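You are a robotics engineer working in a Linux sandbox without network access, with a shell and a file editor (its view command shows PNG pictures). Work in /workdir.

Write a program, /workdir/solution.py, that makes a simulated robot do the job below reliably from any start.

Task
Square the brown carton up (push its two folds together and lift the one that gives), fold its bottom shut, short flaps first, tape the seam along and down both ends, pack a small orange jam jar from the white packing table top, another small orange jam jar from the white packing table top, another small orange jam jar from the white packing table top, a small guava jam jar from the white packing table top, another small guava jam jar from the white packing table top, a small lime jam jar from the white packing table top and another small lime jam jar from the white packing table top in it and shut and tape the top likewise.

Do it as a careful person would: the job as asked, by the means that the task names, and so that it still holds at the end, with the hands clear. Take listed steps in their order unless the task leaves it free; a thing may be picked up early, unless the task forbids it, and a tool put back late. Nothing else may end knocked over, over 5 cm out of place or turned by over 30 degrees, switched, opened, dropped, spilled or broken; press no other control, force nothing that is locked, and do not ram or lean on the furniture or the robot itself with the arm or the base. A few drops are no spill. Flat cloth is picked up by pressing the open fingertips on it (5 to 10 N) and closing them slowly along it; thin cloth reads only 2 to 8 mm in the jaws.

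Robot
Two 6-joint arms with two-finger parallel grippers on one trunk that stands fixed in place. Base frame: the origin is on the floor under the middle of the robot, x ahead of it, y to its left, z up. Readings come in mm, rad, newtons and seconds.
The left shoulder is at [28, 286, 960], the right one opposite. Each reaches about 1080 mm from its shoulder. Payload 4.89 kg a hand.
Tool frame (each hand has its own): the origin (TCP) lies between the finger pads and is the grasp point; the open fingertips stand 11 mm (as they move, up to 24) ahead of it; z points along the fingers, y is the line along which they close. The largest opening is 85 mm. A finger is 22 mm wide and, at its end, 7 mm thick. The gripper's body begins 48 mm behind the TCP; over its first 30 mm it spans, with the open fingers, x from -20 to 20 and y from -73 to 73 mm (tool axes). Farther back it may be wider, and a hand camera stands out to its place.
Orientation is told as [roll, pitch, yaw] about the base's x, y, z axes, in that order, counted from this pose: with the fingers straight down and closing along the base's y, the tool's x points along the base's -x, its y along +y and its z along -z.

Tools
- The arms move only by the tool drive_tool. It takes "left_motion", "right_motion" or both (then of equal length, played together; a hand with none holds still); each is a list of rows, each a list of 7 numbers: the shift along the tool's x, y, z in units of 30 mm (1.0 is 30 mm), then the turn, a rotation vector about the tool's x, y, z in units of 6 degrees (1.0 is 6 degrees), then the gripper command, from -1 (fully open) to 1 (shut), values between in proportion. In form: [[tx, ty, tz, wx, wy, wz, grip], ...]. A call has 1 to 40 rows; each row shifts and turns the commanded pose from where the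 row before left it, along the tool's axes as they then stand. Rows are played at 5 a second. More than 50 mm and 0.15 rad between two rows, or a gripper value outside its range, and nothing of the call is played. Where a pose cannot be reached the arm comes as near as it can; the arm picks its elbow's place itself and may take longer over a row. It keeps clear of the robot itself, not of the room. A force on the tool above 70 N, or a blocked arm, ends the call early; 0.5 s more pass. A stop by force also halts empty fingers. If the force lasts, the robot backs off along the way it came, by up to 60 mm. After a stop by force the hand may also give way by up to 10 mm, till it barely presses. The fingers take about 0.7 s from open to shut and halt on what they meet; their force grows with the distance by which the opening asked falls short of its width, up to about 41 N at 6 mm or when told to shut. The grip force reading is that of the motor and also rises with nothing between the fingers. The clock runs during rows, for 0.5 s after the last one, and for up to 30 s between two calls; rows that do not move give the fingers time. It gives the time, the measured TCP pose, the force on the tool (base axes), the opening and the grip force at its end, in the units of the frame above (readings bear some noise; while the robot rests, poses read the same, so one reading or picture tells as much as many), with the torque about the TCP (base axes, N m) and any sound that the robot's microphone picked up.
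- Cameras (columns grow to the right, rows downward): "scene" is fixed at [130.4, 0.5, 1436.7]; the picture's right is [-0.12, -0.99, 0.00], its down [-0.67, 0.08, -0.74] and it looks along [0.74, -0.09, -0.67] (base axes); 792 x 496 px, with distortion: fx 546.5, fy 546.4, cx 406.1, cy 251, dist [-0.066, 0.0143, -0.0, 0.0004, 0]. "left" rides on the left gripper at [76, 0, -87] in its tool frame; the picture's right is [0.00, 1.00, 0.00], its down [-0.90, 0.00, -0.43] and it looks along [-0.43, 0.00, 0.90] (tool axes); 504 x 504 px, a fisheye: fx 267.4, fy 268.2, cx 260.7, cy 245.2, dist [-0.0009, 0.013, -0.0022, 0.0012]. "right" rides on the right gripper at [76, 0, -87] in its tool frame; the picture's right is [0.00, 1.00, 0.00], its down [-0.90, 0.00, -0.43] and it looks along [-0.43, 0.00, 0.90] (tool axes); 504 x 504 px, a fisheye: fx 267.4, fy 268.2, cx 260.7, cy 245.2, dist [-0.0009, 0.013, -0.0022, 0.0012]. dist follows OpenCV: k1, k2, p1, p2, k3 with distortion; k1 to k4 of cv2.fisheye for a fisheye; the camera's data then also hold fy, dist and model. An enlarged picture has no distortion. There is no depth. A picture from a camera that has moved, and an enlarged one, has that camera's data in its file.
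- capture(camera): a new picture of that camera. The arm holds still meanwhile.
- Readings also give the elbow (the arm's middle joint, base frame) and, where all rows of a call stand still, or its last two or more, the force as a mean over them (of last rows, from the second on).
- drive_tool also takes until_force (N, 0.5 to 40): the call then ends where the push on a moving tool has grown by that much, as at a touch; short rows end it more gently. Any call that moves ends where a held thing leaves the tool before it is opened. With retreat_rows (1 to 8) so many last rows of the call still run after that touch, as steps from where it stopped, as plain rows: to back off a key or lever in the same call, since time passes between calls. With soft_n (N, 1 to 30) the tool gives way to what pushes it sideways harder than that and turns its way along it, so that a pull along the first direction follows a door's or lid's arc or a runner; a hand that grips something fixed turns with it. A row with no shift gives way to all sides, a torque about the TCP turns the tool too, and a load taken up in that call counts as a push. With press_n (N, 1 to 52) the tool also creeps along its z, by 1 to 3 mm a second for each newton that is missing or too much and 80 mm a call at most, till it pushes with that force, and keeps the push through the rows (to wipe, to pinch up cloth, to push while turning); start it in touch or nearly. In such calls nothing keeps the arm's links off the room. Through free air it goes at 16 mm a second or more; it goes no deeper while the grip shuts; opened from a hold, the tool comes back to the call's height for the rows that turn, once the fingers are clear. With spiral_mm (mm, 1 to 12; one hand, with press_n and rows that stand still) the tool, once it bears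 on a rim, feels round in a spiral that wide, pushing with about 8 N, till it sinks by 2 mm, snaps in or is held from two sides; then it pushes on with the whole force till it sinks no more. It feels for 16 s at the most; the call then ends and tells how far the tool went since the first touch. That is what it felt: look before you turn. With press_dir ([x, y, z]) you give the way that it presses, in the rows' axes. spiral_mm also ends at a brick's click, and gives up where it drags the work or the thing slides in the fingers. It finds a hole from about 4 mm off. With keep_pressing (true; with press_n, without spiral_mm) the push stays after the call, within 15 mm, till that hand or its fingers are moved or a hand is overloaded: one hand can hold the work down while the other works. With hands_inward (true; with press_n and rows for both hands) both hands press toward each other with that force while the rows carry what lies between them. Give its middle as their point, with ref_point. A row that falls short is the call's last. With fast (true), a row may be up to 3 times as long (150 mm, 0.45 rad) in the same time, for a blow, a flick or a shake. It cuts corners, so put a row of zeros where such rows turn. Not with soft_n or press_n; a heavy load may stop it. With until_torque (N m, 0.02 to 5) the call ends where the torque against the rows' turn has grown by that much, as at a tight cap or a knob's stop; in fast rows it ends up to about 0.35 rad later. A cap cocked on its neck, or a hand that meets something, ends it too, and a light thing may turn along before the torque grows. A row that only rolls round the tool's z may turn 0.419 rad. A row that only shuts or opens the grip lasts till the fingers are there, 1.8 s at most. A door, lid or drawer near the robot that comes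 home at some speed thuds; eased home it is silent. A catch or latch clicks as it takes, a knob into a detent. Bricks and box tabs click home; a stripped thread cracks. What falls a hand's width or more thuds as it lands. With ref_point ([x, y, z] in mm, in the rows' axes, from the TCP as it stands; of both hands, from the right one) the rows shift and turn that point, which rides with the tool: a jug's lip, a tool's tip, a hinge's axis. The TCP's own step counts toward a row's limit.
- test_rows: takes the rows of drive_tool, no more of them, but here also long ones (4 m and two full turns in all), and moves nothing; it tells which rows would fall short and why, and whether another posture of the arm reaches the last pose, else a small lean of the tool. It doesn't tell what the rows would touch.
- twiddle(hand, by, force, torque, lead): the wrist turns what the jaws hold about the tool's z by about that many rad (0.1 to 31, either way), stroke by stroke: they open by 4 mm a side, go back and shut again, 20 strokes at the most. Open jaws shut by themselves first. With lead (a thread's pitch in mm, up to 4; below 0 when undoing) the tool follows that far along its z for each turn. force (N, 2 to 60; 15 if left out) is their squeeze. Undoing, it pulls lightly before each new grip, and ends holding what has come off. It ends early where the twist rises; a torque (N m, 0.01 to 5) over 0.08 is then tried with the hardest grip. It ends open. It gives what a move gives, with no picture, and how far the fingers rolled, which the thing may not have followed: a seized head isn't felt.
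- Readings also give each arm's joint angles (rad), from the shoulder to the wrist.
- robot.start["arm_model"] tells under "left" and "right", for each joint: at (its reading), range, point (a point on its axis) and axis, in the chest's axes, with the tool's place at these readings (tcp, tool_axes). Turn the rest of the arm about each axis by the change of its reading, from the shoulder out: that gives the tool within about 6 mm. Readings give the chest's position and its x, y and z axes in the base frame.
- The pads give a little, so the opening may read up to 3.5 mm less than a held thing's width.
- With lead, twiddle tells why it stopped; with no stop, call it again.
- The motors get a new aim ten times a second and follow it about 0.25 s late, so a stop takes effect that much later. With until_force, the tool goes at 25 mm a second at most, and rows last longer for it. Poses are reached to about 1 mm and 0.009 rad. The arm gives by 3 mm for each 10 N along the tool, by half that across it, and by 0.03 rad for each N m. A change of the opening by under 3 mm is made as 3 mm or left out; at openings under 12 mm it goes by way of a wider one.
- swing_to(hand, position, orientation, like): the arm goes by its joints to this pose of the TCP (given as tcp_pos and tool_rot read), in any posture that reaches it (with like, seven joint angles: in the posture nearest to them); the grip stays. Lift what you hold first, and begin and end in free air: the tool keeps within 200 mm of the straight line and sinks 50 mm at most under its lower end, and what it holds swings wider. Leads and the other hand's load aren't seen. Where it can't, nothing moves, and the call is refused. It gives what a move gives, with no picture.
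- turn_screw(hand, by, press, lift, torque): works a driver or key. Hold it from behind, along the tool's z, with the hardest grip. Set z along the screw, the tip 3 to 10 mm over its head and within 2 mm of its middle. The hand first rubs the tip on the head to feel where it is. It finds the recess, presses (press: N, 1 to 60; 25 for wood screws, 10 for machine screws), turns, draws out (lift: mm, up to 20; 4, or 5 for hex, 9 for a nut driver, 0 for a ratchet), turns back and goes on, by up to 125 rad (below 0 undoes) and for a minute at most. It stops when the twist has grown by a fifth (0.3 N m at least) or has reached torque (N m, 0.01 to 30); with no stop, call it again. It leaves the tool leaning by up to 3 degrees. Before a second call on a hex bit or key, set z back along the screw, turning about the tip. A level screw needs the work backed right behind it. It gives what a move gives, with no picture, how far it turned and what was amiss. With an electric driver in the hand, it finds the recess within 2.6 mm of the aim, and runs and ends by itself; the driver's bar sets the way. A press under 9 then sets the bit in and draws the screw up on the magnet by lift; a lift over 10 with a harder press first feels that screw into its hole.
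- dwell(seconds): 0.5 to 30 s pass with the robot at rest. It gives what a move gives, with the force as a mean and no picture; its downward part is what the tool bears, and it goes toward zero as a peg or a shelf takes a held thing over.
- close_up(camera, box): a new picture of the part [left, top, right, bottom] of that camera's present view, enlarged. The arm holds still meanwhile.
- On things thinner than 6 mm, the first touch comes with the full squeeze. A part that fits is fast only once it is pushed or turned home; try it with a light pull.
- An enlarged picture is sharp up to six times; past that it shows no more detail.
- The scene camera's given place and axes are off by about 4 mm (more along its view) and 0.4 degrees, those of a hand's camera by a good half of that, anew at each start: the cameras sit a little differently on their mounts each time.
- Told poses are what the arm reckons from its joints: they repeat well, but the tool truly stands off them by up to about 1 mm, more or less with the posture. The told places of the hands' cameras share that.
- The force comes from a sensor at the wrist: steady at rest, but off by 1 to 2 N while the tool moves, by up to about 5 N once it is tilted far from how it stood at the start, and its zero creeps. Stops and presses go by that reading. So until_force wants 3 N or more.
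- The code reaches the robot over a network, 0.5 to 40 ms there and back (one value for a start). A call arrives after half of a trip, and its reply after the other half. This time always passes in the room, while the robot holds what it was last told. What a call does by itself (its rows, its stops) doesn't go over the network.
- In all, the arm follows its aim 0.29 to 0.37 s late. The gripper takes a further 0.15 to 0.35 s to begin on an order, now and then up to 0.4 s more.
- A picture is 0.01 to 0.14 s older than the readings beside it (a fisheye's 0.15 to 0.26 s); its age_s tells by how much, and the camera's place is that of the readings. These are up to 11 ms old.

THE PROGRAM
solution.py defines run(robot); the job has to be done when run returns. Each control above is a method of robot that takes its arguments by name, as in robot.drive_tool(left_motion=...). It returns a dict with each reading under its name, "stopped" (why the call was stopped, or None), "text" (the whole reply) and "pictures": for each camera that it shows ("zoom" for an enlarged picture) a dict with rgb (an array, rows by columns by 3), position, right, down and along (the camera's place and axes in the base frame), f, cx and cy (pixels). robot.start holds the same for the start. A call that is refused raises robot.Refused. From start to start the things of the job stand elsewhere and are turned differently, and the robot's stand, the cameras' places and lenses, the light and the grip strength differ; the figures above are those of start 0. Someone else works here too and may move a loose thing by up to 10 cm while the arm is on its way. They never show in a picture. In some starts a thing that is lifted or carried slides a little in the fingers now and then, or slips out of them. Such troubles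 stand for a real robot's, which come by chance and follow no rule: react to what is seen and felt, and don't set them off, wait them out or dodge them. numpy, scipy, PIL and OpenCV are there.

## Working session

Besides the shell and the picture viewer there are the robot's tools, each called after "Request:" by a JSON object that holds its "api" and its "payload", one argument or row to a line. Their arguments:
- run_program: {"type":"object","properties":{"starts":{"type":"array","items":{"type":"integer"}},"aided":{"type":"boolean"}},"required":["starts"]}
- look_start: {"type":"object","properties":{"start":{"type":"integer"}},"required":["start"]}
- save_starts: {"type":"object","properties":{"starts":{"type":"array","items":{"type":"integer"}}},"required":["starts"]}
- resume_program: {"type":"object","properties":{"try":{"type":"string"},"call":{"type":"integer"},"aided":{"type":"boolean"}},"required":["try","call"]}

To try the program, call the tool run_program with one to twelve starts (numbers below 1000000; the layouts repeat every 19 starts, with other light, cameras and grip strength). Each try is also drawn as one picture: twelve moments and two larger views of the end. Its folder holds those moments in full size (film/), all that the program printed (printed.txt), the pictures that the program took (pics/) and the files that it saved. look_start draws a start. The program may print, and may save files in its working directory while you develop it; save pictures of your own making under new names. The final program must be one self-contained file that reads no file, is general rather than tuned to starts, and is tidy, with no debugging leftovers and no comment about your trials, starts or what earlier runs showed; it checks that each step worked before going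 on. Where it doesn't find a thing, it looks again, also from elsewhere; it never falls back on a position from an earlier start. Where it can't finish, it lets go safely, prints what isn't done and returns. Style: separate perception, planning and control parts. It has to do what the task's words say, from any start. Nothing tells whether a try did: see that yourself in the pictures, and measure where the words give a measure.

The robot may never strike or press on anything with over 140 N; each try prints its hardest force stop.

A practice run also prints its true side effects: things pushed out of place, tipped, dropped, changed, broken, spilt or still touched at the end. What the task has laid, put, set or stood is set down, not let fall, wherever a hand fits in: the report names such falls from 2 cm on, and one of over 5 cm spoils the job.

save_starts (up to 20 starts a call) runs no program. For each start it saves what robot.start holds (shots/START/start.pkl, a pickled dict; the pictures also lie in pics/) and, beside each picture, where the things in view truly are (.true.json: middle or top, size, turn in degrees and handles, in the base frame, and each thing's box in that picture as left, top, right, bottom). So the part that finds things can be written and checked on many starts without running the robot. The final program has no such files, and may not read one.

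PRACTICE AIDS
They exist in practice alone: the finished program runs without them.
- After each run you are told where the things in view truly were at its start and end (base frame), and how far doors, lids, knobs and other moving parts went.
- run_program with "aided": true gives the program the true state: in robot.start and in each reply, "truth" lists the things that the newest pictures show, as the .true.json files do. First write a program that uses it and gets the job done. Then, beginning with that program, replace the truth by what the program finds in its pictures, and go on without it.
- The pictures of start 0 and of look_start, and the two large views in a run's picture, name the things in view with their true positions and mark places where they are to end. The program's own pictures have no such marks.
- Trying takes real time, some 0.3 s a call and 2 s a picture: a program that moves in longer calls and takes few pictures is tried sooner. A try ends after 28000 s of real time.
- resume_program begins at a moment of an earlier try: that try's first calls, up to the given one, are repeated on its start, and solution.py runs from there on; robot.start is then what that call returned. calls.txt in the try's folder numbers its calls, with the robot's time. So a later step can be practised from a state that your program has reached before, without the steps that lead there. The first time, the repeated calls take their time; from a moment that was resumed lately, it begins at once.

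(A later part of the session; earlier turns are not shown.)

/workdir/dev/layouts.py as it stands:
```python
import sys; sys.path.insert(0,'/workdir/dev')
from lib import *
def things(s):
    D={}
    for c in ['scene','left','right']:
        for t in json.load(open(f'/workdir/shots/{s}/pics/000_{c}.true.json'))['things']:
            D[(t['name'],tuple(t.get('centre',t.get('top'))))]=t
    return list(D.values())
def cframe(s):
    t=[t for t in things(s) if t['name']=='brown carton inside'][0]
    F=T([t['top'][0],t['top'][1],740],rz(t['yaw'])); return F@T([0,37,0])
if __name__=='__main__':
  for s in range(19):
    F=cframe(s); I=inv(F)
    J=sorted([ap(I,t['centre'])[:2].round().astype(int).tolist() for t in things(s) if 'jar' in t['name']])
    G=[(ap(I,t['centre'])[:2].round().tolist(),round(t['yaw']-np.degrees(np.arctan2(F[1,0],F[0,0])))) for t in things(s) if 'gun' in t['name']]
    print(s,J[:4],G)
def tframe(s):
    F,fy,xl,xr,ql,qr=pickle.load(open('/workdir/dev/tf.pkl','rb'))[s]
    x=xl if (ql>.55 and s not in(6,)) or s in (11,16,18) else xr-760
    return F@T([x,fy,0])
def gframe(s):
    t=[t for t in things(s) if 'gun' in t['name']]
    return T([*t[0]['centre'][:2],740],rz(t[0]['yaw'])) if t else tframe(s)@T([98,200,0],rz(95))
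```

Request:
{"api": "run_program", "payload": {
  "starts": [88,13,18,16],
  "aided": true
}}

```text
start 88: the program ran to its end; ended at 585 s after 294 calls; force stops 0; side effects: none; picture: runs/067_start88/film.png
truly, at the start (base frame, mm): brown carton middle [582.0, 14.0, 742.0], turned -35.0 degrees; small orange jam jar middle [832.0, -280.0, 766.0], turned -36.0 degrees; brown carton inside top [560.0, -16.0, 813.0], turned -35.0 degrees; small orange jam jar middle [811.0, -145.0, 766.0], turned -53.0 degrees; small orange jam jar middle [767.0, -218.0, 766.0], turned -56.0 degrees; small guava jam jar middle [903.0, -209.0, 766.0], turned -46.0 degrees; small guava jam jar middle [848.0, -90.0, 766.0], turned -47.0 degrees; small lime jam jar middle [899.0, -42.0, 766.0], turned -34.0 degrees; small lime jam jar middle [975.0, -122.0, 766.0], turned -31.0 degrees; brown carton left top flap middle [596.0, 96.0, 748.0], turned to 0.0 degrees (shut 90.0, open 0.0); brown carton front top flap middle [627.0, 78.0, 742.0], turned to 0.0 degrees (shut 90.0, open 0.0); red tape gun middle [492.0, 234.0, 769.0], turned 50.0 degrees; brown carton left wall middle [553.0, 34.0, 748.0], turned to 2.0 degrees (shut 90.0, open 0.0); brown carton back top flap middle [741.0, -2.0, 751.0], turned to 0.0 degrees (shut 90.0, open 0.0); brown carton left bottom flap middle [510.0, -27.0, 748.0], turned to 0.0 degrees (shut 90.0, open 0.0); carton leaflet middle [927.0, 168.0, 873.0], turned -39.0 degrees
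truly, at the end (base frame, mm): brown carton middle [655.0, 3.0, 785.0], turned -119.0 degrees; small orange jam jar middle [630.0, 107.0, 773.0], turned -111.0 degrees; brown carton inside top [592.0, 38.0, 748.0], turned -119.0 degrees; small orange jam jar middle [555.0, -26.0, 773.0], turned 127.0 degrees; small orange jam jar middle [585.0, 97.0, 773.0], turned -93.0 degrees; small guava jam jar middle [835.0, -45.0, 761.0], turned 18.0 degrees; small guava jam jar middle [903.0, -209.0, 766.0], turned -46.0 degrees; small lime jam jar middle [899.0, -42.0, 766.0], turned -34.0 degrees; small lime jam jar middle [975.0, -122.0, 766.0], turned -31.0 degrees; brown carton front top flap middle [679.0, -11.0, 850.0], turned to -51.9 degrees (shut 90.0, open 0.0); brown carton back top flap middle [508.0, 91.0, 851.0], turned to -50.6 degrees (shut 90.0, open 0.0); brown carton right top flap middle [527.0, -77.0, 846.0], turned to -51.7 degrees (shut 90.0, open 0.0); brown carton left top flap middle [660.0, 158.0, 846.0], turned to -52.5 degrees (shut 90.0, open 0.0); red tape gun middle [494.0, 238.0, 769.0], turned 50.0 degrees; brown carton right wall middle [541.0, -53.0, 785.0], turned to 92.0 degrees (shut 90.0, open 0.0); brown carton back wall middle [532.0, 77.0, 785.0], turned to 88.0 degrees (shut 90.0, open 0.0)
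truly, parts that move: brown carton left top flap turns from 90 (shut) to 0 (open) degrees: 0 at the start, -98.3 to 0 on the way, -52.5 at the end; brown carton front top flap turns from 90 (shut) to 0 (open) degrees: 0 at the start, -97.3 to 1.5 on the way, -51.9 at the end; brown carton left wall turns from 90 (shut) to 0 (open) degrees: 2 at the start, 2 to 135 on the way, 92 at the end; brown carton back top flap turns from 90 (shut) to 0 (open) degrees: 0 at the start, -95 to 1.5 on the way, -50.6 at the end; brown carton left bottom flap turns from 90 (shut) to 0 (open) degrees: 0 at the start, -0.9 to 103.8 on the way, 89.8 at the end; brown carton back bottom flap turns from 90 (shut) to 0 (open) degrees: 0 at the start, -1.5 to 90.8 on the way, 90.1 at the end; brown carton right bottom flap turns from 90 (shut) to 0 (open) degrees: -0 at the start, -0 to 102.4 on the way, 89.8 at the end; brown carton front bottom flap turns from 90 (shut) to 0 (open) degrees: 0 at the start, -1.5 to 90.1 on the way, 90 at the end

start 13: the program ran to its end; ended at 820 s after 412 calls; force stops 0; side effects: none; picture: runs/067_start13/film.png
truly, at the start (base frame, mm): brown carton middle [390.0, -285.0, 742.0], turned -90.0 degrees; small orange jam jar middle [278.0, -593.0, 766.0], turned -101.0 degrees; brown carton inside top [353.0, -285.0, 813.0], turned -90.0 degrees; small orange jam jar middle [317.0, -668.0, 766.0], turned -90.0 degrees; small orange jam jar middle [356.0, -593.0, 766.0], turned -79.0 degrees; small guava jam jar middle [395.0, -668.0, 766.0], turned -101.0 degrees; small guava jam jar middle [434.0, -593.0, 766.0], turned -90.0 degrees; small lime jam jar middle [512.0, -593.0, 766.0], turned -101.0 degrees; small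 lime jam jar middle [473.0, -668.0, 766.0], turned -79.0 degrees; ice pop mould middle [400.0, -955.0, 942.0], turned -88.0 degrees; ice pop mould middle [400.0, -887.0, 942.0], turned -93.0 degrees; ice pop mould middle [400.0, -819.0, 942.0], turned -86.0 degrees; ice pop mould middle [485.0, -921.0, 942.0], turned -83.0 degrees; ice pop mould middle [485.0, -853.0, 942.0], turned -96.0 degrees; red tape gun middle [414.0, -83.0, 769.0], turned 5.0 degrees; ice pop stand middle [440.0, -1125.0, 921.0], turned -90.0 degrees
truly, at the end (base frame, mm): brown carton middle [491.0, -328.0, 785.0], turned -148.0 degrees; brown carton right top flap middle [396.0, -304.0, 824.0], turned to 90.0 degrees (shut 90.0, open 0.0); brown carton left top flap middle [515.0, -226.0, 824.0], turned to 90.0 degrees (shut 90.0, open 0.0); brown carton back top flap middle [439.0, -233.0, 828.0], turned to 90.3 degrees (shut 90.0, open 0.0); brown carton left wall middle [546.0, -209.0, 785.0], turned to 92.2 degrees (shut 90.0, open 0.0); brown carton right wall middle [365.0, -321.0, 785.0], turned to 92.3 degrees (shut 90.0, open 0.0); brown carton front top flap middle [472.0, -297.0, 828.0], turned to 90.3 degrees (shut 90.0, open 0.0); red tape gun middle [421.0, -83.0, 769.0], turned 6.0 degrees; brown carton back wall middle [420.0, -203.0, 785.0], turned to 87.7 degrees (shut 90.0, open 0.0); carton leaflet middle [699.0, -365.0, 873.0], turned -90.0 degrees
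truly, parts that move: brown carton back top flap turns from 90 (shut) to 0 (open) degrees: 0 at the start, -96.3 to 90.7 on the way, 90.3 at the end; brown carton back wall turns from 90 (shut) to 0 (open) degrees: 178 at the start, 45 to 178 on the way, 87.7 at the end; brown carton right wall turns from 90 (shut) to 0 (open) degrees: 2 at the start, 2 to 92.5 on the way, 92.3 at the end; brown carton front top flap turns from 90 (shut) to 0 (open) degrees: 0 at the start, -96.1 to 90.3 on the way, 90.3 at the end; brown carton back bottom flap turns from 90 (shut) to 0 (open) degrees: 0 at the start, -1.5 to 90.7 on the way, 90 at the end; brown carton right bottom flap turns from 90 (shut) to 0 (open) degrees: -0 at the start, -0 to 102.5 on the way, 89.8 at the end; brown carton left top flap turns from 90 (shut) to 0 (open) degrees: 0 at the start, -99.1 to 102.3 on the way, 90 at the end; brown carton left bottom flap turns from 90 (shut) to 0 (open) degrees: 0 at the start, -0.5 to 104.1 on the way, 89.7 at the end

start 18: the program ran to its end; ended at 1002 s after 528 calls; force stops 0; side effects: parcel back top is still touched; parcel front top is still touched; parcel gun is still touched; picture: runs/067_start18/film.png
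truly, at the start (base frame, mm): brown carton middle [388.0, -249.0, 742.0], turned -116.0 degrees; small orange jam jar middle [276.0, -532.0, 766.0], turned -81.0 degrees; brown carton inside top [355.0, -233.0, 813.0], turned -116.0 degrees; small orange jam jar middle [346.0, -533.0, 766.0], turned -91.0 degrees; small orange jam jar middle [284.0, -619.0, 766.0], turned -103.0 degrees; small guava jam jar middle [390.0, -612.0, 766.0], turned -122.0 degrees; small guava jam jar middle [438.0, -540.0, 766.0], turned -73.0 degrees; small lime jam jar middle [510.0, -626.0, 766.0], turned -76.0 degrees; small lime jam jar middle [494.0, -454.0, 766.0], turned -80.0 degrees; ice pop mould middle [400.0, -905.0, 942.0], turned -88.0 degrees; ice pop mould middle [400.0, -837.0, 942.0], turned -93.0 degrees; ice pop mould middle [400.0, -769.0, 942.0], turned -86.0 degrees; ice pop mould middle [485.0, -871.0, 942.0], turned -83.0 degrees; ice pop stand middle [440.0, -1075.0, 921.0], turned -90.0 degrees; ice pop mould middle [485.0, -803.0, 942.0], turned -96.0 degrees; red tape gun middle [404.0, -28.0, 769.0], turned 5.0 degrees
truly, at the end (base frame, mm): brown carton middle [466.0, -265.0, 785.0], turned -138.0 degrees; brown carton left top flap middle [472.0, -161.0, 824.0], turned to 90.0 degrees (shut 90.0, open 0.0); red tape gun middle [414.0, -31.0, 875.0], turned 7.0 degrees; brown carton front top flap middle [442.0, -239.0, 828.0], turned to 89.5 degrees (shut 90.0, open 0.0); brown carton back top flap middle [398.0, -181.0, 828.0], turned to 90.3 degrees (shut 90.0, open 0.0); brown carton left wall middle [499.0, -139.0, 785.0], turned to 92.4 degrees (shut 90.0, open 0.0); brown carton back wall middle [374.0, -155.0, 785.0], turned to 87.6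 degrees (shut 90.0, open 0.0); brown carton right top flap middle [368.0, -259.0, 824.0], turned to 90.0 degrees (shut 90.0, open 0.0); brown carton right wall middle [341.0, -282.0, 785.0], turned to 92.4 degrees (shut 90.0, open 0.0); carton leaflet middle [677.0, -352.0, 873.0], turned -86.0 degrees
truly, parts that move: brown carton back top flap turns from 90 (shut) to 0 (open) degrees: 0 at the start, -95.7 to 90.7 on the way, 90.3 at the end; brown carton back wall turns from 90 (shut) to 0 (open) degrees: 178 at the start, 45 to 178 on the way, 87.6 at the end; brown carton front top flap turns from 90 (shut) to 0 (open) degrees: 0 at the start, -96.2 to 89.5 on the way, 89.5 at the end; brown carton left top flap turns from 90 (shut) to 0 (open) degrees: 0 at the start, -96 to 102.9 on the way, 90 at the end; brown carton left bottom flap turns from 90 (shut) to 0 (open) degrees: 0 at the start, -2.1 to 103.3 on the way, 89.7 at the end; brown carton front bottom flap turns from 90 (shut) to 0 (open) degrees: 0 at the start, -1.5 to 90 on the way, 90 at the end; brown carton left wall turns from 90 (shut) to 0 (open) degrees: 2 at the start, 2 to 135 on the way, 92.4 at the end; brown carton right top flap turns from 90 (shut) to 0 (open) degrees: -0 at the start, -98.9 to 102.6 on the way, 90 at the end

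start 16: the program ran to its end; ended at 800 s after 412 calls; force stops 0; side effects: none; picture: runs/067_start16/film.png
truly, at the start (base frame, mm): brown carton middle [462.0, -244.0, 742.0], turned -99.0 degrees; small orange jam jar middle [406.0, -520.0, 766.0], turned -75.0 degrees; brown carton inside top [426.0, -238.0, 813.0], turned -99.0 degrees; small orange jam jar middle [322.0, -505.0, 766.0], turned -94.0 degrees; small orange jam jar middle [324.0, -619.0, 766.0], turned -74.0 degrees; small guava jam jar middle [491.0, -521.0, 766.0], turned -81.0 degrees; small guava jam jar middle [408.0, -627.0, 766.0], turned -122.0 degrees; small lime jam jar middle [521.0, -614.0, 766.0], turned -78.0 degrees; small lime jam jar middle [557.0, -542.0, 766.0], turned -95.0 degrees; ice pop mould middle [450.0, -769.0, 942.0], turned -86.0 degrees; red tape gun middle [478.0, -30.0, 769.0], turned 6.0 degrees; ice pop mould middle [535.0, -803.0, 942.0], turned -96.0 degrees; ice pop mould middle [450.0, -837.0, 942.0], turned -93.0 degrees; brown carton left top flap middle [542.0, -221.0, 748.0], turned to 0.0 degrees (shut 90.0, open 0.0); brown carton left wall middle [468.0, -209.0, 748.0], turned to 2.0 degrees (shut 90.0, open 0.0); brown carton front top flap middle [540.0, -256.0, 742.0], turned to 0.0 degrees (shut 90.0, open 0.0)
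truly, at the end (base frame, mm): brown carton middle [501.0, -269.0, 785.0], turned -138.0 degrees; brown carton left top flap middle [507.0, -165.0, 824.0], turned to 90.0 degrees (shut 90.0, open 0.0); brown carton right top flap middle [403.0, -262.0, 824.0], turned to 90.0 degrees (shut 90.0, open 0.0); brown carton front top flap middle [477.0, -242.0, 828.0], turned to 90.3 degrees (shut 90.0, open 0.0); brown carton right wall middle [376.0, -285.0, 785.0], turned to 92.2 degrees (shut 90.0, open 0.0); brown carton left wall middle [535.0, -142.0, 785.0], turned to 92.2 degrees (shut 90.0, open 0.0); brown carton back top flap middle [433.0, -185.0, 828.0], turned to 90.3 degrees (shut 90.0, open 0.0); red tape gun middle [487.0, -27.0, 769.0], turned 7.0 degrees; brown carton back wall middle [409.0, -158.0, 785.0], turned to 87.8 degrees (shut 90.0, open 0.0); carton leaflet middle [705.0, -365.0, 873.0], turned -89.0 degrees; ice pop mould middle [450.0, -769.0, 942.0], turned -86.0 degrees
truly, parts that move: brown carton left top flap turns from 90 (shut) to 0 (open) degrees: 0 at the start, -96.1 to 103.7 on the way, 90 at the end; brown carton left wall turns from 90 (shut) to 0 (open) degrees: 2 at the start, 2 to 135 on the way, 92.2 at the end; brown carton front top flap turns from 90 (shut) to 0 (open) degrees: 0 at the start, -96.8 to 90.3 on the way, 90.3 at the end; brown carton back top flap turns from 90 (shut) to 0 (open) degrees: 0 at the start, -96.3 to 90.7 on the way, 90.3 at the end; brown carton right top flap turns from 90 (shut) to 0 (open) degrees: -0 at the start, -99.3 to 103.3 on the way, 90 at the end; brown carton back wall turns from 90 (shut) to 0 (open) degrees: 178 at the start, 45 to 178 on the way, 87.8 at the end; brown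 carton right wall turns from 90 (shut) to 0 (open) degrees: 2 at the start, 2 to 135 on the way, 92.2 at the end; brown carton back bottom flap turns from 90 (shut) to 0 (open) degrees: 0 at the start, -1.5 to 90.7 on the way, 90 at the end
```

```bash
cd /workdir; for s in 88 13 18 16; do echo "--- $s"; grep -E '^(RETRY|TROUBLE|CRASH|FAULT|==)|tape v|sounded|leant' runs/067_start$s/log.txt | cut -c1-220; done
```

```text
--- 88
== 0 find the things @call 0 t=0
== 1 square the carton up @call 18 t=53
== 2 stand the carton bottom up @call 50 t=119
== 3 fold the bottom shut and tape it @call 65 t=155
   sounded True
   tape v36 True 77 76 78 77 75 72 77 76 76 77 77 82 76 76 79 75 77 75 74 45 19 19 17
== 4 turn the carton over @call 134 t=303
== 5 open the top flaps @call 176 t=387
== 6 pack jar 1 (orange) @call 198 t=425
== 7 pack jar 2 (orange) @call 219 t=458
== 8 pack jar 3 (orange) @call 239 t=489
== 9 pack jar 4 (guava) @call 259 t=523
RETRY the right hand has lost what it held ['pack:433', 'take_jar:476', 'pick:492', 'move:105']
RETRY there is no room to take a lying jar ['pack:431', 'retrieve:539', 'begin:76', 'choose:30']
RETRY there is no room to take a lying jar ['pack:431', 'retrieve:539', 'begin:76', 'choose:30']
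RETRY there is no room to take a lying jar ['pack:431', 'retrieve:539', 'begin:76', 'choose:30']
TROUBLE there is no room to take a lying jar ['persist:40', 'pack:431', 'retrieve:539', 'begin:76', 'choose:30']
--- 13
== 0 find the things @call 0 t=0
== 1 square the carton up @call 18 t=68
== 2 stand the carton bottom up @call 51 t=141
== 3 fold the bottom shut and tape it @call 66 t=182
   sounded True
   tape v36 True 56 56 56 57 57 57 59 63 64 66 67 69 69 67 68 69 73 43 44 48 51 48 51
== 4 turn the carton over @call 135 t=319
== 5 open the top flaps @call 169 t=401
== 6 pack jar 1 (orange) @call 191 t=438
== 7 pack jar 2 (orange) @call 212 t=473
== 8 pack jar 3 (orange) @call 243 t=516
== 9 pack jar 4 (guava) @call 263 t=548
== 10 pack jar 5 (guava) @call 283 t=588
== 11 pack jar 6 (lime) @call 304 t=624
== 12 pack jar 7 (lime) @call 324 t=653
== 13 fold the top shut and tape it @call 344 t=679
   sounded True
   tape v104 True 58 58 58 60 60 61 64 65 68 66 67 68 67 67 64 64 62 60 64 64 27 25 23
== 14 leave the tape gun in its place @call 411 t=820
== END 15 @call 411
--- 18
== 0 find the things @call 0 t=0
== 1 square the carton up @call 18 t=57
== 2 stand the carton bottom up @call 51 t=132
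== 3 fold the bottom shut and tape it @call 66 t=172
   sounded True
   tape v36 True 44 44 48 50 67 71 68 70 76 75 79 77 78 78 77 77 73 39 48 43 52 53 47
== 4 turn the carton over @call 134 t=303
== 5 open the top flaps @call 168 t=385
== 6 pack jar 1 (orange) @call 190 t=421
== 7 pack jar 2 (orange) @call 211 t=455
== 8 pack jar 3 (orange) @call 231 t=485
== 9 pack jar 4 (guava) @call 265 t=535
== 10 pack jar 5 (guava) @call 287 t=576
== 11 pack jar 6 (lime) @call 307 t=606
== 12 pack jar 7 (lime) @call 327 t=632
== 13 fold the top shut and tape it @call 347 t=659
RETRY there is no room to tape ['close:220', 'lay_tape:356', 'begin:76', 'choose:30']
RETRY there is no room to tape ['close:220', 'lay_tape:356', 'begin:76', 'choose:30']
RETRY there is no room to tape ['close:220', 'lay_tape:356', 'begin:76', 'choose:30']
RETRY there is no room to tape ['close:220', 'lay_tape:356', 'begin:76', 'choose:30']
TROUBLE there is no room to tape ['persist:40', 'close:220', 'lay_tape:356', 'begin:76', 'choose:30']
--- 16
== 0 find the things @call 0 t=0
== 1 square the carton up @call 18 t=54
== 2 stand the carton bottom up @call 50 t=130
== 3 fold the bottom shut and tape it @call 65 t=162
   sounded True
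   tape v36 True 47 51 59 62 64 60 67 69 72 72 74 71 74 70 71 68 70 37 34 42 44 55 42
== 4 turn the carton over @call 133 t=304
== 5 open the top flaps @call 167 t=382
== 6 pack jar 1 (orange) @call 189 t=418
== 7 pack jar 2 (orange) @call 210 t=452
== 8 pack jar 3 (orange) @call 230 t=483
== 9 pack jar 4 (guava) @call 263 t=532
== 10 pack jar 5 (guava) @call 283 t=569
== 11 pack jar 6 (lime) @call 303 t=599
== 12 pack jar 7 (lime) @call 323 t=627
== 13 fold the top shut and tape it @call 343 t=654
   sounded True
   tape v105 True 65 63 64 65 67 69 69 70 70 68 69 68 70 69 69 70 69 41 46 47 38 35 32
== 14 leave the tape gun in its place @call 411 t=800
== END 15 @call 411
```

```bash
cd /workdir && cat dev/devkit.py
```

```text
"""dev helpers on top of the final parts (exec'd after them)"""
import sys,os,pickle,glob,json,builtins
sys.path.insert(0,'/workdir/dev')
import layouts as LY, lib as LIB
np.set_printoptions(precision=1,suppress=True,linewidth=200)
log=LIB.print
def rundir(r): return f'/workdir/runs/{r}' if type(r)==str else glob.glob(f'/workdir/runs/{r:03d}_*')[0]
def truth_room(s):
    R=[d for d in sorted(glob.glob(f'/workdir/runs/*_start{s}/steps.pkl')) if d.split('/')[3]>'047']; st=None
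    if R: H=pickle.load(open(R[-1],'rb')); st=H[min(H)]
    F=st['hands'][2] if st else LY.tframe(s); I=inv(F); room=Room(I@shift(0,0,960)); T=LY.things(s)
    L=[t for t in T if t['name']=='carton leaflet']
    c=apply(I,L[0]['centre']) if L else vec(430,450,0)
    jars={}
    for t in T:
        if 'jar' in t['name']: jars[tuple(t['centre'])]=(t['name'].split()[1],apply(I,t['centre'])*(1,1,0))
    jars=list(jars.values()); gun=I@LY.gframe(s); flat=I@LY.cframe(s)
    room.leaflet=st['things']['leaflet'] if st else shift(c[0],c[1]-96)
    room.solids=dict(table=table_solids(),around=surroundings(),leaflet=leaflet_solids(room.leaflet),gun=gun_solids(gun),jars=jar_solids([p for _,p in jars]))
    return F,room,gun,flat,jars
def why(room,plan,place=None,others=None):
    """which check binds"""
    out={}; J={}
    for h,P in plan.frames.items():
        q,b=room.arms[h].joints(P if place is None else place@P); J[h]=q; out[h[0]+' reach']=-b.max()-5
        e,r=room.arms[h].capsules(q,plan.gaps[h],plan.held.get(h,())); A=room.arms[h]
        out[h[0]+' self']=A.own_margin(q,e,r).min()
        lim=np.minimum(q-A.LIMITS[:,0],A.LIMITS[:,1]-q).min(0); out[h[0]+f' lim{lim.argmin()+1}']=250*(lim.min()-.04)-.01; out[h[0]+' q5']=250*(q[:,4].min()-.25)-.01
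        if np.abs(np.diff(q,axis=0)).max(initial=0)>2: out[h[0]+' jump']=-500
        S=room.solids
        for n in S:
            room.solids={n:S[n]}; out[h[0]+' '+n]=room.margins({h:q},plan.gaps,plan.held,plan.touch).min()+.01
        room.solids=S
    if len(J)==2:
        S=room.solids; room.solids={}; out['pair']=room.margins(J,plan.gaps,plan.held).min()+.02; room.solids=S
    k=min(out,key=out.get); return f'{k} {out[k]:.0f}'
class Dev(Hands):
    def __init__(s,robot,n=0):
        Hands.__init__(s,robot); s.n=n; s.truth=robot.start.get('truth'); s.tag=''; s.hist={}; s.mem={}
    def call(s,c,**k):
        r=Hands.call(s,c,**k); s.n+=1
        if 'truth' in r: s.truth=r['truth']
        return r
    def say(s):
        r=s.reply
        log(f"[{s.n}] t={r['time']:.0f} {s.tag}",*[f"{h[0].upper()} p{s.pose(h)[:3,3]} f{s.force(h)} g{s.gap(h):.1f}" for h in HANDS],*[LIB.short(l) for l in r['text'].split('\n') if not l.startswith(('time','chest','left_','right_','left joints','right joints'))]); s.tag=''
        s.hist[s.n]=(dict(s.command),dict(s.opening),s.frame,dict(s.mem)); pickle.dump(s.hist,open('state2.pkl','wb'))
    def drive(s,*a,**k):
        try: return Hands.drive(s,*a,**k)
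        finally: s.say()
    def grip(s,*a,**k): Hands.grip(s,*a,**k); s.tag='grip'; s.say()
    def play(s,plan,*names):
        t=False
        for name,paths,pace in plan.strokes[1:]:
            if name in names or not names: s.tag=name; t=s.move(paths,**pace)
        return t
    def resume(s,run,n):
        H=pickle.load(open(glob.glob(f'/workdir/runs/{run:03d}_*')[0]+'/state2.pkl','rb')); s.hist={k:v for k,v in H.items() if k<=n}
        c,o,s.frame,m=s.hist[max(s.hist)]; s.command,s.opening,s.mem=dict(c),dict(o),dict(m); s.n=n
    def zoom(s,start,p,rad):
        c=pickle.load(open(f'/workdir/shots/{start}/start.pkl','rb'))['pictures']['scene']; pb=apply(s.frame,p); uv=LIB.project(c,pb); k=rad*c['f']/np.linalg.norm(pb-c['position']); kx=k*1.6
        s.call('close_up',camera='scene',box=[int(max(0,uv[0]-kx)),int(max(0,uv[1]-k)),int(min(792,uv[0]+kx)),int(min(496,uv[1]+k))]); s.angles()
    F=property(lambda s:s.frame); body=LIB.Rig.body; angles=LIB.Rig.angles; show=LIB.Rig.show
    def thing(s,name): return [t for t in s.truth if t['name']==name]
    def place(s):
        t=s.thing('brown carton')[0]; c=apply(inv(s.frame),t['centre']); return c,t['yaw']-heading(s.frame),t['tilt']
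    def end(s): s.call('close_up',camera='left',box=[240,470,270,500])
def draw(view,pieces,ok=None,scale=2,crop=None,gain=1.2,im=None):
    if im is None: im=cv2.resize(np.clip(view.rgb*gain,0,255).astype(np.uint8),None,fx=scale,fy=scale,interpolation=cv2.INTER_CUBIC)
    uv=(view.project(pieces.mean(1))+.5)*scale-.5
    for i,p in enumerate(uv):
        if ok is not None and np.isnan(ok[i]): continue
        cv2.circle(im,tuple(np.round(p*16).astype(int).clip(-99999,99999).tolist()),22,(0,255,255) if ok is None else (0,255,0) if ok[i] else (255,0,255),-1,cv2.LINE_AA,4)
    if crop: im=im[crop[1]*scale:crop[3]*scale,crop[0]*scale:crop[2]*scale]
    return im
def sheet(ims,cols,out='/workdir/view/m.png',width=None):
    from PIL import Image
    if width: ims=[cv2.resize(i,(width,int(i.shape[0]*width/i.shape[1])),interpolation=cv2.INTER_AREA) for i in ims]
    h=max(i.shape[0] for i in ims); w=max(i.shape[1] for i in ims); rows=-(-len(ims)//cols); M=np.zeros((rows*h,cols*w,3),np.uint8)
    for k,i in enumerate(ims): M[k//cols*h:k//cols*h+i.shape[0],k%cols*w:k%cols*w+i.shape[1]]=i
    Image.fromarray(M).save(out)
# ---- full-job development: logs errors against the truth, saves views and step states
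import time as _time
class DevScene(Scene):
    def view(s,camera,picture=None):
        v=Scene.view(s,camera); g=s.hands
        for t in g.truth or []: s.T[t['name'] if 'jar' not in t['name'] else (t['name'],tuple(t['centre']))]=t
        p=picture or g.last['pictures'][camera]; k=len(glob.glob('v_*.npz'))+s.first
        v.id=k; np.savez_compressed(f'v_{k:03d}.npz',meta=np.array(dict(cam=camera,call=g.n,frame=g.frame,white=s.whites[camera],mount=s.mounts[camera],p={a:b for a,b in p.items() if a!='rgb'},truth=g.truth,carton=s.carton and dataclasses.asdict(s.carton),gun=s.gun,jars=s.jars,leaflet=s.leaflet,tools={h:g.pose(h) for h in HANDS}),object),rgb=p['rgb'],hidden=v.kinds==HIDDEN)
        return v
    def see_carton(s,views,guesses,loose,least):
        c,sure=find_carton(views,guesses,loose); expected=guesses[0]
        if sure>=least: s.update(carton=c)
        pickle.dump((dataclasses.asdict(expected),loose,[v.id for v in views],s.T),open(f'c_{views[-1].id:03d}.pkl','wb'))
        log(f'   carton v{views[-1].id} q{sure:.2f}',numbers(c.place),'moved',numbers(inv(expected.place)@c.place),f'c{c.corner:.1f}',vec(*c.upper),'|',carton_error(c,s.T,s.hands.frame)); s.T={}
        return sure>=least
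    def see_loose_jar(s,view,near,reach):
        f=Scene.see_loose_jar(s,view,near,reach); log(f'   loose v{view.id}',None if f is None else (f[:3,3],f[:3,2])); return f
    def survey(s,views,loose):
        d=Scene.survey(s,views,loose); I=inv(s.hands.frame)
        log('   survey',d,'frame',s.hands.frame[:3,3],f'{heading(s.hands.frame):.1f}','leaflet',numbers(s.leaflet),'flat',numbers(s.carton.place),carton_error(s.carton,s.T,s.hands.frame),'gun',s.gun_error())
        return d
    def calibrate(s,views,doubts):
        r=Scene.calibrate(s,views,doubts); log('   mounts',*[f'{c} {M[:3,3]} {np.round(np.degrees(rotvec(M[:3,:3]))*100)}' for c,M in s.mounts.items()]); return r
    def carton_stayed(s,views):
        c,sure=fit_carton(views,s.carton,(1,2,2,2,2)); r=Scene.carton_stayed(s,views); log(f'   stayed v{views[-1].id} {r} q{sure:.2f} d{apart(c.place,s.carton.place):.1f}'); return r
    def find_table(s,views):
        f,sure=find_table(views); log(f'   table q{sure:.2f}',numbers(s.hands.frame@f))
        if sure>=SURE: s.reframe(f,views)
        return sure>=SURE
    def gun_error(s):
        t=s.T.get('red tape gun'); return t and numbers(inv(pose(t['centre'],rz(t['yaw'])))@s.hands.frame@s.gun)
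    def see_gun(s,views,*a):
        r=Scene.see_gun(s,views,*a); log(f'   gun v{views[-1].id}',r,*([] if s.gun is None else [numbers(s.gun),'err',s.gun_error()])); return r
    def see_jars(s,views):
        n=len(s.jars); old=[p for _,p in s.jars]; seen=Scene.see_jars(s,views); J=[(t['name'].split()[1],apply(inv(s.hands.frame),t['centre'])) for t in s.hands.truth or [] if 'jar' in t['name']]+[(t['name'].split()[1],apply(inv(s.hands.frame),t['centre'])) for k,t in s.T.items() if type(k)==tuple]
        e=[min([np.linalg.norm((p-q)[:2]) for kk,q in J if kk==k],default=-1) for k,p in seen]
        if len(s.jars)!=n or max(e,default=0)>4 or len(views)==1 and s.verbose: log(f'   jars v{views[-1].id} {n}->{len(s.jars)} seen',' '.join(f'{k[0]}{x:.0f}' for (k,_),x in zip(seen,e)))
        return seen
def carton_error(c,T,frame):
    W={k:apply(inv(c.middle),apply(inv(frame),T[n]['centre'])) for k,n in dict(f='brown carton',b='brown carton back wall',l='brown carton left wall',r='brown carton right wall').items() if n in T}
    M=[apply(inv(c.middle),f[:3,3]) for f,_ in c.panels()[::3]]; E=[min((m-w for m in M),key=np.linalg.norm) for w in W.values()]
    A=' '.join(f"{''.join(w[0] for w in n.split()[2:])}={t['now']:.0f}" for n,t in sorted((n,t) for n,t in T.items() if 'now' in t) if min(abs(t['now']),abs(t['now']-90))>1.5)
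    return f'err {np.mean(E,0) if E else None} max {max(map(np.linalg.norm,E),default=0):.1f} {A}'
class DevHands(Dev):
    moved=HANDS; faults=[]
    def play(s,plan,*names):
        def fault(k,h,poses):
            s.faults.remove(k); log('FAULT',k); s.move({h:poses},speed=60); s.grip({h:64},3); s.drop(h)
        if names==('lift',) and 'right' in s.held and 'lie' in s.faults: fault('lie','right',[shift(z=15)@s.aim('right'),shift(z=15)@s.aim('right')@turn(ry(-50))])
        if names==('lift',) and 'left' in s.held and 'gun' in s.faults: fault('gun','left',[shift(z=22)@s.aim('left')@turn(rz(12))])
        if names==('turn','set') and 'flap' in s.faults: fault('flap','left',[p['left'] for n,p,_ in plan.strokes if n=='turn'][0][:3])
        return Dev.play(s,plan,*names)
    def call(s,c,**k):
        s.last=Dev.call(s,c,**k)
        if c=='test_rows' and 'short' in s.last['text']: log('   TEST',s.last['text'][:200])
        if c=='drive_tool': s.moved=[h for h in HANDS if h+'_motion' in k]
        return s.last
    def say(s):
        r=s.reply; extra=[LIB.short(l) for l in r['text'].split('\n') if not l.startswith(('time','chest','left_','right_')) and 'joints allow' not in l]
        I=lambda v:','.join(f'{x:.0f}' for x in v)
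        line=f"[{s.n}] {s.tag} "+' '.join(f"{h[0].upper()} {I(s.pose(h)[:3,3])} f{I(s.force(h))} g{s.gap(h):.0f}" for h in HANDS if h in s.moved or np.linalg.norm(s.force(h))>7)+' '+' '.join(extra); s.tag=''
        log(line)
class DevJob(Job):
    def __init__(s,robot,resume=None,faults=''):
        Job.__init__(s,DevHands(robot)); s.faults=s.hands.faults=faults.split(','); s.done=0; s.states={}; s.holder=None
        s.scene.__class__=DevScene; s.scene.T={}; s.scene.first=0; s.scene.verbose=True
        choose=s.mover.choose
        def logged(plans,what,busy=False):
            p=choose(plans,what,busy); log('   plan',what,why(s.room,p)); return p
        s.mover.choose=logged
        if resume:
            H=pickle.load(open(rundir(resume[0])+'/steps.pkl','rb')); s.states={k:v for k,v in H.items() if k<=resume[1]}; st=H[resume[1]]; g=s.hands
            g.n=resume[1]; g.command,g.opening,g.frame=st['hands']; s.room.place_robot(g.chest()); s.scene.whites=st['whites']; s.scene.mounts=st.get('mounts',s.scene.mounts); s.done=st['done']-('more' not in st and st['done']>=5); s.scene.first=st['first']
            s.scene.update(**{**st['things'],'carton':Carton(**st['things']['carton'])}); s.site=s.scene.carton.place; s.__dict__.update(st.get('more',{}))
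    def report(s,e):
        import traceback
        log('RETRY',str(e)[:110],[f'{f.name}:{f.lineno}' for f in traceback.extract_tb(e.__traceback__)[1:] if 'src' in f.filename][:4]); s.scene.view('scene')
    def misplace(s,fault,name,step):
        if fault not in s.faults: return step(s)
        s.faults.remove(fault); real=getattr(s.layout,name); got=[]
        def off(*a): p,m=real(*a); got.append(p); return (shift(-45,15)@p@turn(rz(8)) if fault!='askew' else shift(14,-14)@p@turn(rz(-4))),m
        setattr(s.layout,name,off)
        try: step(s)
        finally: setattr(s.layout,name,real)
        s.site=got[0]; log('FAULT',fault)
    def stand(s): s.misplace('askew' if 'askew' in s.faults else 'site','bottom_place',Job.stand)
    def feel_flap(s,hand,least):
        if least==4 and 'jam' in s.faults: s.faults.remove('jam'); log('FAULT jam'); raise Trouble('injected')
        Job.feel_flap(s,hand,least)
    def turn_over(s): s.misplace('site2','top_place',Job.turn_over)
    def close(s):
        if 'wall' in s.faults:
            s.faults.remove('wall'); s.gun_home=s.scene.gun; c=s.scene.carton.place; s.find_gun()
            s.drag_gun(c@pose((20,OUTSIDE[1]+42.5+5,0))); log('FAULT wall')
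        return Job.close(s)
    def lay_tape(s,*a):
        if 'hold' in s.faults: s.faults.remove('hold'); log('FAULT hold'); raise Trouble('injected')
        r=Job.lay_tape(s,*a); log('   sounded',r)
        if 'strip' in s.faults: s.faults.remove('strip'); return False
        return r
    def measure_gun(s):
        g=s.grip; r=Job.measure_gun(s); d=inv(g)@s.grip; log('   gun in hand',r,d[:3,3],np.degrees(rotvec(d[:3,:3]))); return r
    def save(s):
        g,c=s.hands,s.scene
        s.states[g.n]=dict(hands=(dict(g.command),dict(g.opening),g.frame),whites=c.whites,mounts=c.mounts,done=s.done,first=c.first+len(glob.glob('v_*.npz')),more=dict(gun_home=s.gun_home,site=s.site),things=dict(leaflet=c.leaflet,gun=c.gun,jars=list(c.jars),carton=dataclasses.asdict(c.carton)))
        pickle.dump(s.states,open('steps.pkl','wb'))
    def go(s,until=99):
        import traceback
        try:
            for name,step in s.steps()[s.done:until]:
                log(f'== {s.done} {name} @call {s.hands.n} t={s.hands.reply["time"]:.0f}'); s.persist(step); s.done+=1; s.save()
            log(f'== END {s.done} @call {s.hands.n}')
        except Trouble as e: log('TROUBLE',str(e)[:150],[f'{f.name}:{f.lineno}' for f in traceback.extract_tb(e.__traceback__)[1:] if 'src' in f.filename]); s.scene.view('scene')
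        except Exception: log('CRASH',traceback.format_exc()[-900:])
        s.hands.end()
def load_view(run,k,frame=None):
    Z=np.load(rundir(run)+f'/v_{k:03d}.npz',allow_pickle=True); m=Z['meta'].item()
    v=View(m['cam'],{**m['p'],'rgb':Z['rgb']},m['frame'] if frame is None else frame,m['white']).changed(mount=m.get('mount',np.eye(4))); v.kinds[Z['hidden']]=HIDDEN; v.meta=m; v.id=k; return v

def run_views(d,calibrated=True):
    """all views of a run folder in its last frame, with its last mounts"""
    H=pickle.load(open(d+'/steps.pkl','rb')); st=H[max(H)]; V=[]
    for f in sorted(glob.glob(d+'/v_*.npz')):
        Z=np.load(f,allow_pickle=True); m=Z['meta'].item(); v=View(m['cam'],{**m['p'],'rgb':Z['rgb']},st['hands'][2],m['white'])
        if calibrated and 'mounts' in st: v=v.changed(mount=st['mounts'][m['cam']])
        v.kinds[Z['hidden']]=HIDDEN; v.meta=m; v.id=int(f[-7:-4]); V.append(v)
    return V,st
CAPS=['b0','b1','upper','elb','cap','fore','w1','w2','w3','knuck','cam','box','f1','f2','h0','h1','h2']
def where(room,plan,name,place=None):
    out=[]; names=[plan.strokes[0][0]]+[n for n,p,_ in plan.strokes[1:] for _ in range(max(map(len,p.values())))]
    for h,P in plan.frames.items():
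        A=room.arms[h]; q,b=A.joints(P if place is None else place@P); e,r=A.capsules(q,plan.gaps[h],plan.held.get(h,())); r=r+room.padding(r)
        pts=e[:,:,:1]+room.ALONG*(e[:,:,1:]-e[:,:,:1])
        for i,s in enumerate(room.solids[name]):
            d=(s.distance(pts).min(-1)-r)[:,4:]; k=np.unravel_index(d.argmin(),d.shape); out.append((d.min(),f'{h[0]} {name}{i} {names[k[0]]}:{k[0]} {CAPS[k[1]+4]} {d.min():.0f}'))
    return min(out)[1]

_fj,_st,_fl=find_jar_in_hand,shows_tape,fit_lid
def find_jar_in_hand(view,tool,grip):
    g,q=_fj(view,tool,grip); d=inv(grip)@g; log(f'   jar in hand v{getattr(view,"id",0)} q{q:.2f}',d[:3,3],np.degrees(rotvec(d[:3,:3]))); return g,q
def shows_jar(view,foot):
    p,q=lid_scores(view,foot[:2]-16,foot[:2]+16,foot[2]); log(f'   lid v{view.id} {q.max():.2f}',(p[np.unravel_index(q.argmax(),q.shape)]-foot)[:2]); return q.max()>.72
def shows_tape(views,top):
    r=_st(views,top); log(f'   tape v{views[-1].id}',r,' '.join('-' if np.isnan(c) else f'{c*100:.0f}' for c in tape_contrast(views,top))); return r

def room_of(run,k):
    m=load_view(run,k).meta; room=Room(inv(m['frame'])@shift(0,0,960)); sc=Scene.__new__(Scene); sc.room=room
    sc.update(leaflet=m['leaflet'],gun=m['gun'],jars=m['jars'],carton=Carton(**m['carton'])); return room,sc,m
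def pair_why(room,plan,q,place=None):
    (h,)=plan.gaps; A=room.arms; P=plan.frames[h]; a,ra=A[h].capsules(A[h].joints(P if place is None else place@P)[0],plan.gaps[h],plan.held.get(h,())); b,rb=A[OTHER[h]].capsules(q[None],85)
    d=segment_gap(a[:,:,None,0],a[:,:,None,1],b[:,None,:,0],b[:,None,:,1])-(ra+room.padding(ra))[:,None]-rb-room.padding(rb); k=np.unravel_index(d.argmin(),d.shape)
    return f'{d.min():.0f}@{k[0]}:{CAPS[k[1]]}/{CAPS[k[2]]}'

class PicRun:
    """views of an unaided run, from its pics/ folder (hand poses from the cameras' data)"""
    def __init__(s,run):
        s.d=rundir(run); s.files=sorted(glob.glob(s.d+'/pics/*.png')); s.start=int(s.d.split('start')[-1])
        s.whites={f.split('_')[-1][:-4]:white_tint(s.pic(f)) for f in s.files if '/000_' in f}
    def pic(s,f):
        p=json.load(open(f[:-4]+'.json')); p['rgb']=cv2.imread(f)[...,::-1].copy(); return p
    def tool(s,f):
        p=json.load(open(f[:-4]+'.json')); C=pose(p['position'],np.c_[p['right'],p['down'],p['along']])
        return C@inv(pose((76,0,-87),np.c_[[0,1,0],unit([-.9,0,-.43]),unit([-.43,0,.9])]))
    def ids(s): return [(int(os.path.basename(f)[:3]),f.split('_')[-1][:-4]) for f in s.files]
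    def view(s,k,frame,cam=None,gap=85,mount=np.eye(4)):
        f=[f for f in s.files if os.path.basename(f).startswith(f'{k:03d}_{cam or ""}')][0]; cam=f.split('_')[-1][:-4]
        v=View(cam,s.pic(f),frame,s.whites[cam]).changed(mount=mount); room=Room(inv(frame)@shift(0,0,960)); v=v.without(boxes=[(room.chest@BEAM_AT,BEAM_HALF+3)])
        for h,arm in room.arms.items():
            g=[g for g in s.files if g.endswith(h+'.png') and abs(int(os.path.basename(g)[:3])-k)<=1]
            if not g: continue
            ends,radii=arm.capsules(arm.joints([inv(frame)@s.tool(g[-1])])[0],gap); parts=[9,12,13] if h==cam else slice(None)
            v=v.without(zip(ends[0,parts],radii[parts]+(4 if h==cam else 8)))
        v.id=k; return v
```

```bash
cd /workdir && sed -n '/== 9 pack/,$p' runs/067_start88/log.txt | cut -c1-200 | head -70; echo; sed -n '/== 13 fold/,$p' runs/067_start18/log.txt | cut -c1-200 | head -75
```

```text
== 9 pack jar 4 (guava) @call 259 t=523
   plan take a jar r lim6 42
[260]  R 579,228,127 f-1,-0,-0 g64 
   jars v74 4->4 seen l2 g2 l3 g3
[263]  R 579,227,127 f-0,0,-0 g64 
[264] reach R 580,227,90 f0,0,0 g64 
[265] reach R 580,227,57 f0,0,-0 g64 
[266] grip R 580,227,57 f-0,-0,-0 g40 
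[267] lift R 579,227,132 f0,-0,-0 g29 stopped in row 4 (right hand): the held thing left the tool; the commanded pose is now the measured one
RETRY the right hand has lost what it held ['pack:433', 'take_jar:476', 'pick:492', 'move:105']
[270]  L 139,209,237 f0,-0,2 g0 R 286,-41,237 f-0,0,0 g0 
   carton v77 q0.79 [307.3 139.3 105.9] moved [-0.4 -1.5 -0. ] c87.9 [-51.7 -55.8 -52.6 -49.9] | err [ 0.6 -0.7 -0.7] max 1.7 btf=-51 bw=88 ftf=-52 ltf=-52 lw=92 rtf=-52 rw=92
[273]  R 504,61,192 f-0,-1,0 g0 
   loose v78 (array([564.2, 239.2,  21.5]), array([-0.9,  0.4,  0. ]))
RETRY there is no room to take a lying jar ['pack:431', 'retrieve:539', 'begin:76', 'choose:30']
[276]  L 140,209,237 f-0,0,2 g0 R 287,-41,237 f0,-0,0 g0 
   carton v81 q0.80 [307.5 139.5 106. ] moved [ 0.1 -0.2  0.1] c87.9 [-51.7 -55.2 -52.4 -50.2] | err [ 0.7 -0.9 -0.7] max 1.8 btf=-51 bw=88 ftf=-52 ltf=-52 lw=92 rtf=-52 rw=92
[279]  R 492,72,192 f0,0,-0 g0 
   loose v82 (array([563.8, 238.2,  21.5]), array([-0.9,  0.4,  0. ]))
RETRY there is no room to take a lying jar ['pack:431', 'retrieve:539', 'begin:76', 'choose:30']
[282]  L 140,209,237 f0,-0,1 g0 R 288,-41,237 f0,-0,0 g0 
   carton v85 q0.80 [307.  139.3 106. ] moved [-0.1  0.5  0. ] c87.9 [-51.7 -56.  -51.8 -49.7] | err [ 0.6 -0.4 -0.7] max 1.3 btf=-51 bw=88 ftf=-52 ltf=-52 lw=92 rtf=-52 rw=92
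[285]  R 492,72,192 f-1,-1,1 g0 
   loose v86 (array([563.8, 236.4,  21.5]), array([-0.9,  0.5,  0. ]))
RETRY there is no room to take a lying jar ['pack:431', 'retrieve:539', 'begin:76', 'choose:30']
[288]  L 140,209,237 f0,-0,2 g0 R 287,-41,237 f0,0,0 g0 
   carton v89 q0.80 [307.4 139.4 106. ] moved [ 0.  -0.4 -0.1] c87.9 [-51.8 -56.  -52.4 -50.2] | err [ 0.6 -0.7 -0.7] max 1.7 btf=-51 bw=88 ftf=-52 ltf=-52 lw=92 rtf=-52 rw=92
[291]  R 492,70,192 f-0,-1,0 g0 
   loose v90 (array([563.6, 237.3,  21.5]), array([-0.9,  0.4,  0. ]))
TROUBLE there is no room to take a lying jar ['persist:40', 'pack:431', 'retrieve:539', 'begin:76', 'choose:30']

== 13 fold the top shut and tape it @call 347 t=659
   plan fold the short flaps pair -11
[348]  L 146,353,183 f0,-0,-0 g0 R 395,121,176 f-1,-1,0 g85 
   stayed v92 True q0.86 d2.8
[353] lower L 146,354,118 f0,-0,-1 g0 R 391,125,111 f-1,-1,1 g85 
[354] fold L 226,265,105 f-0,-0,2 g0 R 305,221,108 f-1,-1,3 g85 
[355] bridge R 298,228,84 f-1,-1,5 g85 
[356] leave L 202,292,184 f1,-1,-2 g0 
[357]  L 172,104,263 f0,0,-0 g0 
   carton v93 q0.89 [275.4 209.1 132.3] moved [-0.9  0.5  0.5] c88.3 [ 97.   97.  -46.  -50.7] | err [-0.3  1.2 -0.6] max 1.8 btf=-51 bw=88 ftf=-51 ltf=103 lw=92 rtf=102 rw=92
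   jars v93 0->0 seen 
   plan fold the left flap l gun 43
[359]  L 142,86,177 f0,-0,-0 g0 
[361] lower L 158,101,116 f-0,0,-0 g0 
[362] fold L 246,182,117 f2,1,7 g0 
[363] press L 246,182,114 f1,2,16 g0 
[364] release L 246,182,114 f1,2,16 g0 R 298,228,181 f-0,-0,-0 g85 
[365]  L 246,182,114 f1,2,16 g0 R 296,113,292 f-0,-0,0 g85 
   carton v94 q0.91 [277.6 208.9 132.3] moved [-1.6 -1.4 -0. ] c87.9 [ 90.   90.  -52.1  88.2] | err [-1.9 -0.2 -0.6] max 2.5 bw=88 lw=92 rw=92
   jars v94 0->0 seen 
   plan fold the right flap r leaflet 23
[367]  L 246,182,114 f1,2,16 g0 R 366,357,184 f-1,-1,0 g50 
[369] lower L 246,182,114 f1,1,17 g0 R 362,353,120 f-0,-0,1 g50 
[370] fold L 246,182,114 f1,2,16 g0 R 262,262,115 f-2,-2,5 g50 
[371] hold L 246,182,114 f1,2,16 g0 R 244,262,110 f1,-1,15 g53 
[372] leave L 209,148,183 f1,0,-0 g0 R 244,262,110 f1,-2,15 g52 
[373]  L 219,193,302 f0,0,-1 g0 R 244,262,110 f1,-2,15 g53 
   carton v95 q0.98 [274.7 209.5 132.3] moved [ 2.4  1.7 -0. ] c87.8 [90.  90.  90.1 89.9] | err [ 0.6  1.5 -0.6] max 2.2 bw=88 lw=92
   jars v95 0->0 seen 
   plan take the gun l table 7
[375]  L 120,104,107 f0,-0,1 g56 R 244,262,110 f0,-2,15 g53 
   gun v96 True [ 93.4 198.6  95.3] err None
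[378]  L 120,103,107 f0,0,1 g56 R 244,262,110 f1,-2,15 g52 
[379] reach L 117,126,74 f0,0,0 g56 R 244,262,110 f1,-2,16 g52 
[380] reach L 114,155,33 f1,0,1 g56 R 244,262,110 f1,-2,16 g52 
[381] grip L 115,155,33 f0,-1,0 g22 R 244,262,110 f1,-2,16 g52 
[382] lift L 115,155,143 f0,0,-4 g22 R 244,262,110 f1,-2,16 g52 
RETRY there is no room to tape ['close:220', 'lay_tape:356', 'begin:76', 'choose:30']
[384]  L 114,154,228 f0,-0,-4 g22 R 244,262,110 f1,-2,16 g52 
[385]  R 245,262,194 f-0,-1,-0 g50 
[386]  L 115,155,92 f0,-0,-4 g22 
   gun in hand True [-2.5  0.4 -1.1] [-0.5  6.5  0.1]
[388]  L 116,152,46 f0,0,-3 g22 
[389]  L 116,152,33 f1,0,-3 g22 stopped in row 7 (left hand): TOUCH
[390] grip L 116,152,33 f1,0,0 g55 
[391]  L 120,93,101 f0,1,1 g55 
   gun v99 True [ 92.4 197.9  94.7] err [ 2.3  2.1 -0.5]
[393]  L 175,103,265 f0,-1,-1 g55 R 296,115,291 f-1,-1,1 g50 
   carton v101 q0.90 [277.4 209.3 132.2] moved [ 0.4 -0.2 -0.1] c87.5 [88.  86.2 49.1 52. ] | err [-1.5 -0.4 -0.6] max 1.8 btf=51 bw=88 ftf=49 lw=92 rw=92
   plan fold the left flap l gun 44
[396]  L 177,118,239 f0,0,-1 g0 
[398] lower L 193,133,177 f0,0,-0 g0 
[399] fold L 248,182,117 f2,1,5 g0 
[400] press L 248,182,114 f2,1,14 g0 
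[401]  L 248,182,114 f2,1,13 g0 R 296,115,291 f-1,-1,0 g50 
   carton v102 q0.95 [277.7 209.  132.2] moved [-0.4  0.   0. ] c87.4 [90.  90.  48.9 88.1] | err [-1.9 -0.3 -0.6] max 2.1 bw=88 ftf=49 lw=92 rw=92
   jars v102 0->0 seen 
   plan fold the right flap r leaflet 40
[403]  L 248,182,114 f2,1,14 g0 R 339,333,238 f-0,-1,0 g50 
[405] lower L 248,182,114 f2,1,14 g0 R 326,321,175 f-0,-1,0 g50 
[406] fold L 248,182,114 f2,1,14 g0 R 266,266,113 f2,-1,4 g50 
[407] hold L 248,182,114 f2,2,13 g0 R 243,261,110 f-0,-1,16 g52 
[408] leave L 210,148,185 f1,0,-0 g0 R 243,261,110 f0,-2,16 g52 
[409]  L 219,193,303 f0,-0,-1 g0 R 243,261,110 f-0,-2,17 g52 
   carton v103 q0.98 [274.9 209.3 132.3] moved [2.1 1.9 0. ] c87.8 [90.  90.  90.1 89.9] | err [ 0.3  1.5 -0.6] max 2.1 bw=88 lw=92 rw=92
   jars v103 0->0 seen 
   plan take the gun l table 7
[411]  L 118,102,108 f1,0,1 g55 R 243,261,110 f-0,-2,16 g52 
   gun v104 True [ 93.3 198.8  94.7] err [ 3.2  1.1 -0.4]
[414]  L 118,103,108 f1,0,0 g55 R 243,261,110 f0,-1,16 g52 
[415] reach L 117,126,75 f0,-0,1 g55 R 243,261,110 f-0,-2,17 g52 
[416] reach L 115,154,34 f1,-0,1 g55 R 243,261,110 f0,-2,16 g52 
[417] grip L 114,155,34 f1,-1,2 g22 R 243,261,110 f-0,-2,16 g52 
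[418] lift L 115,155,144 f1,0,-4 g22 R 243,261,110 f-0,-2,17 g52 
RETRY there is no room to tape ['close:220', 'lay_tape:356', 'begin:76', 'choose:30']
```

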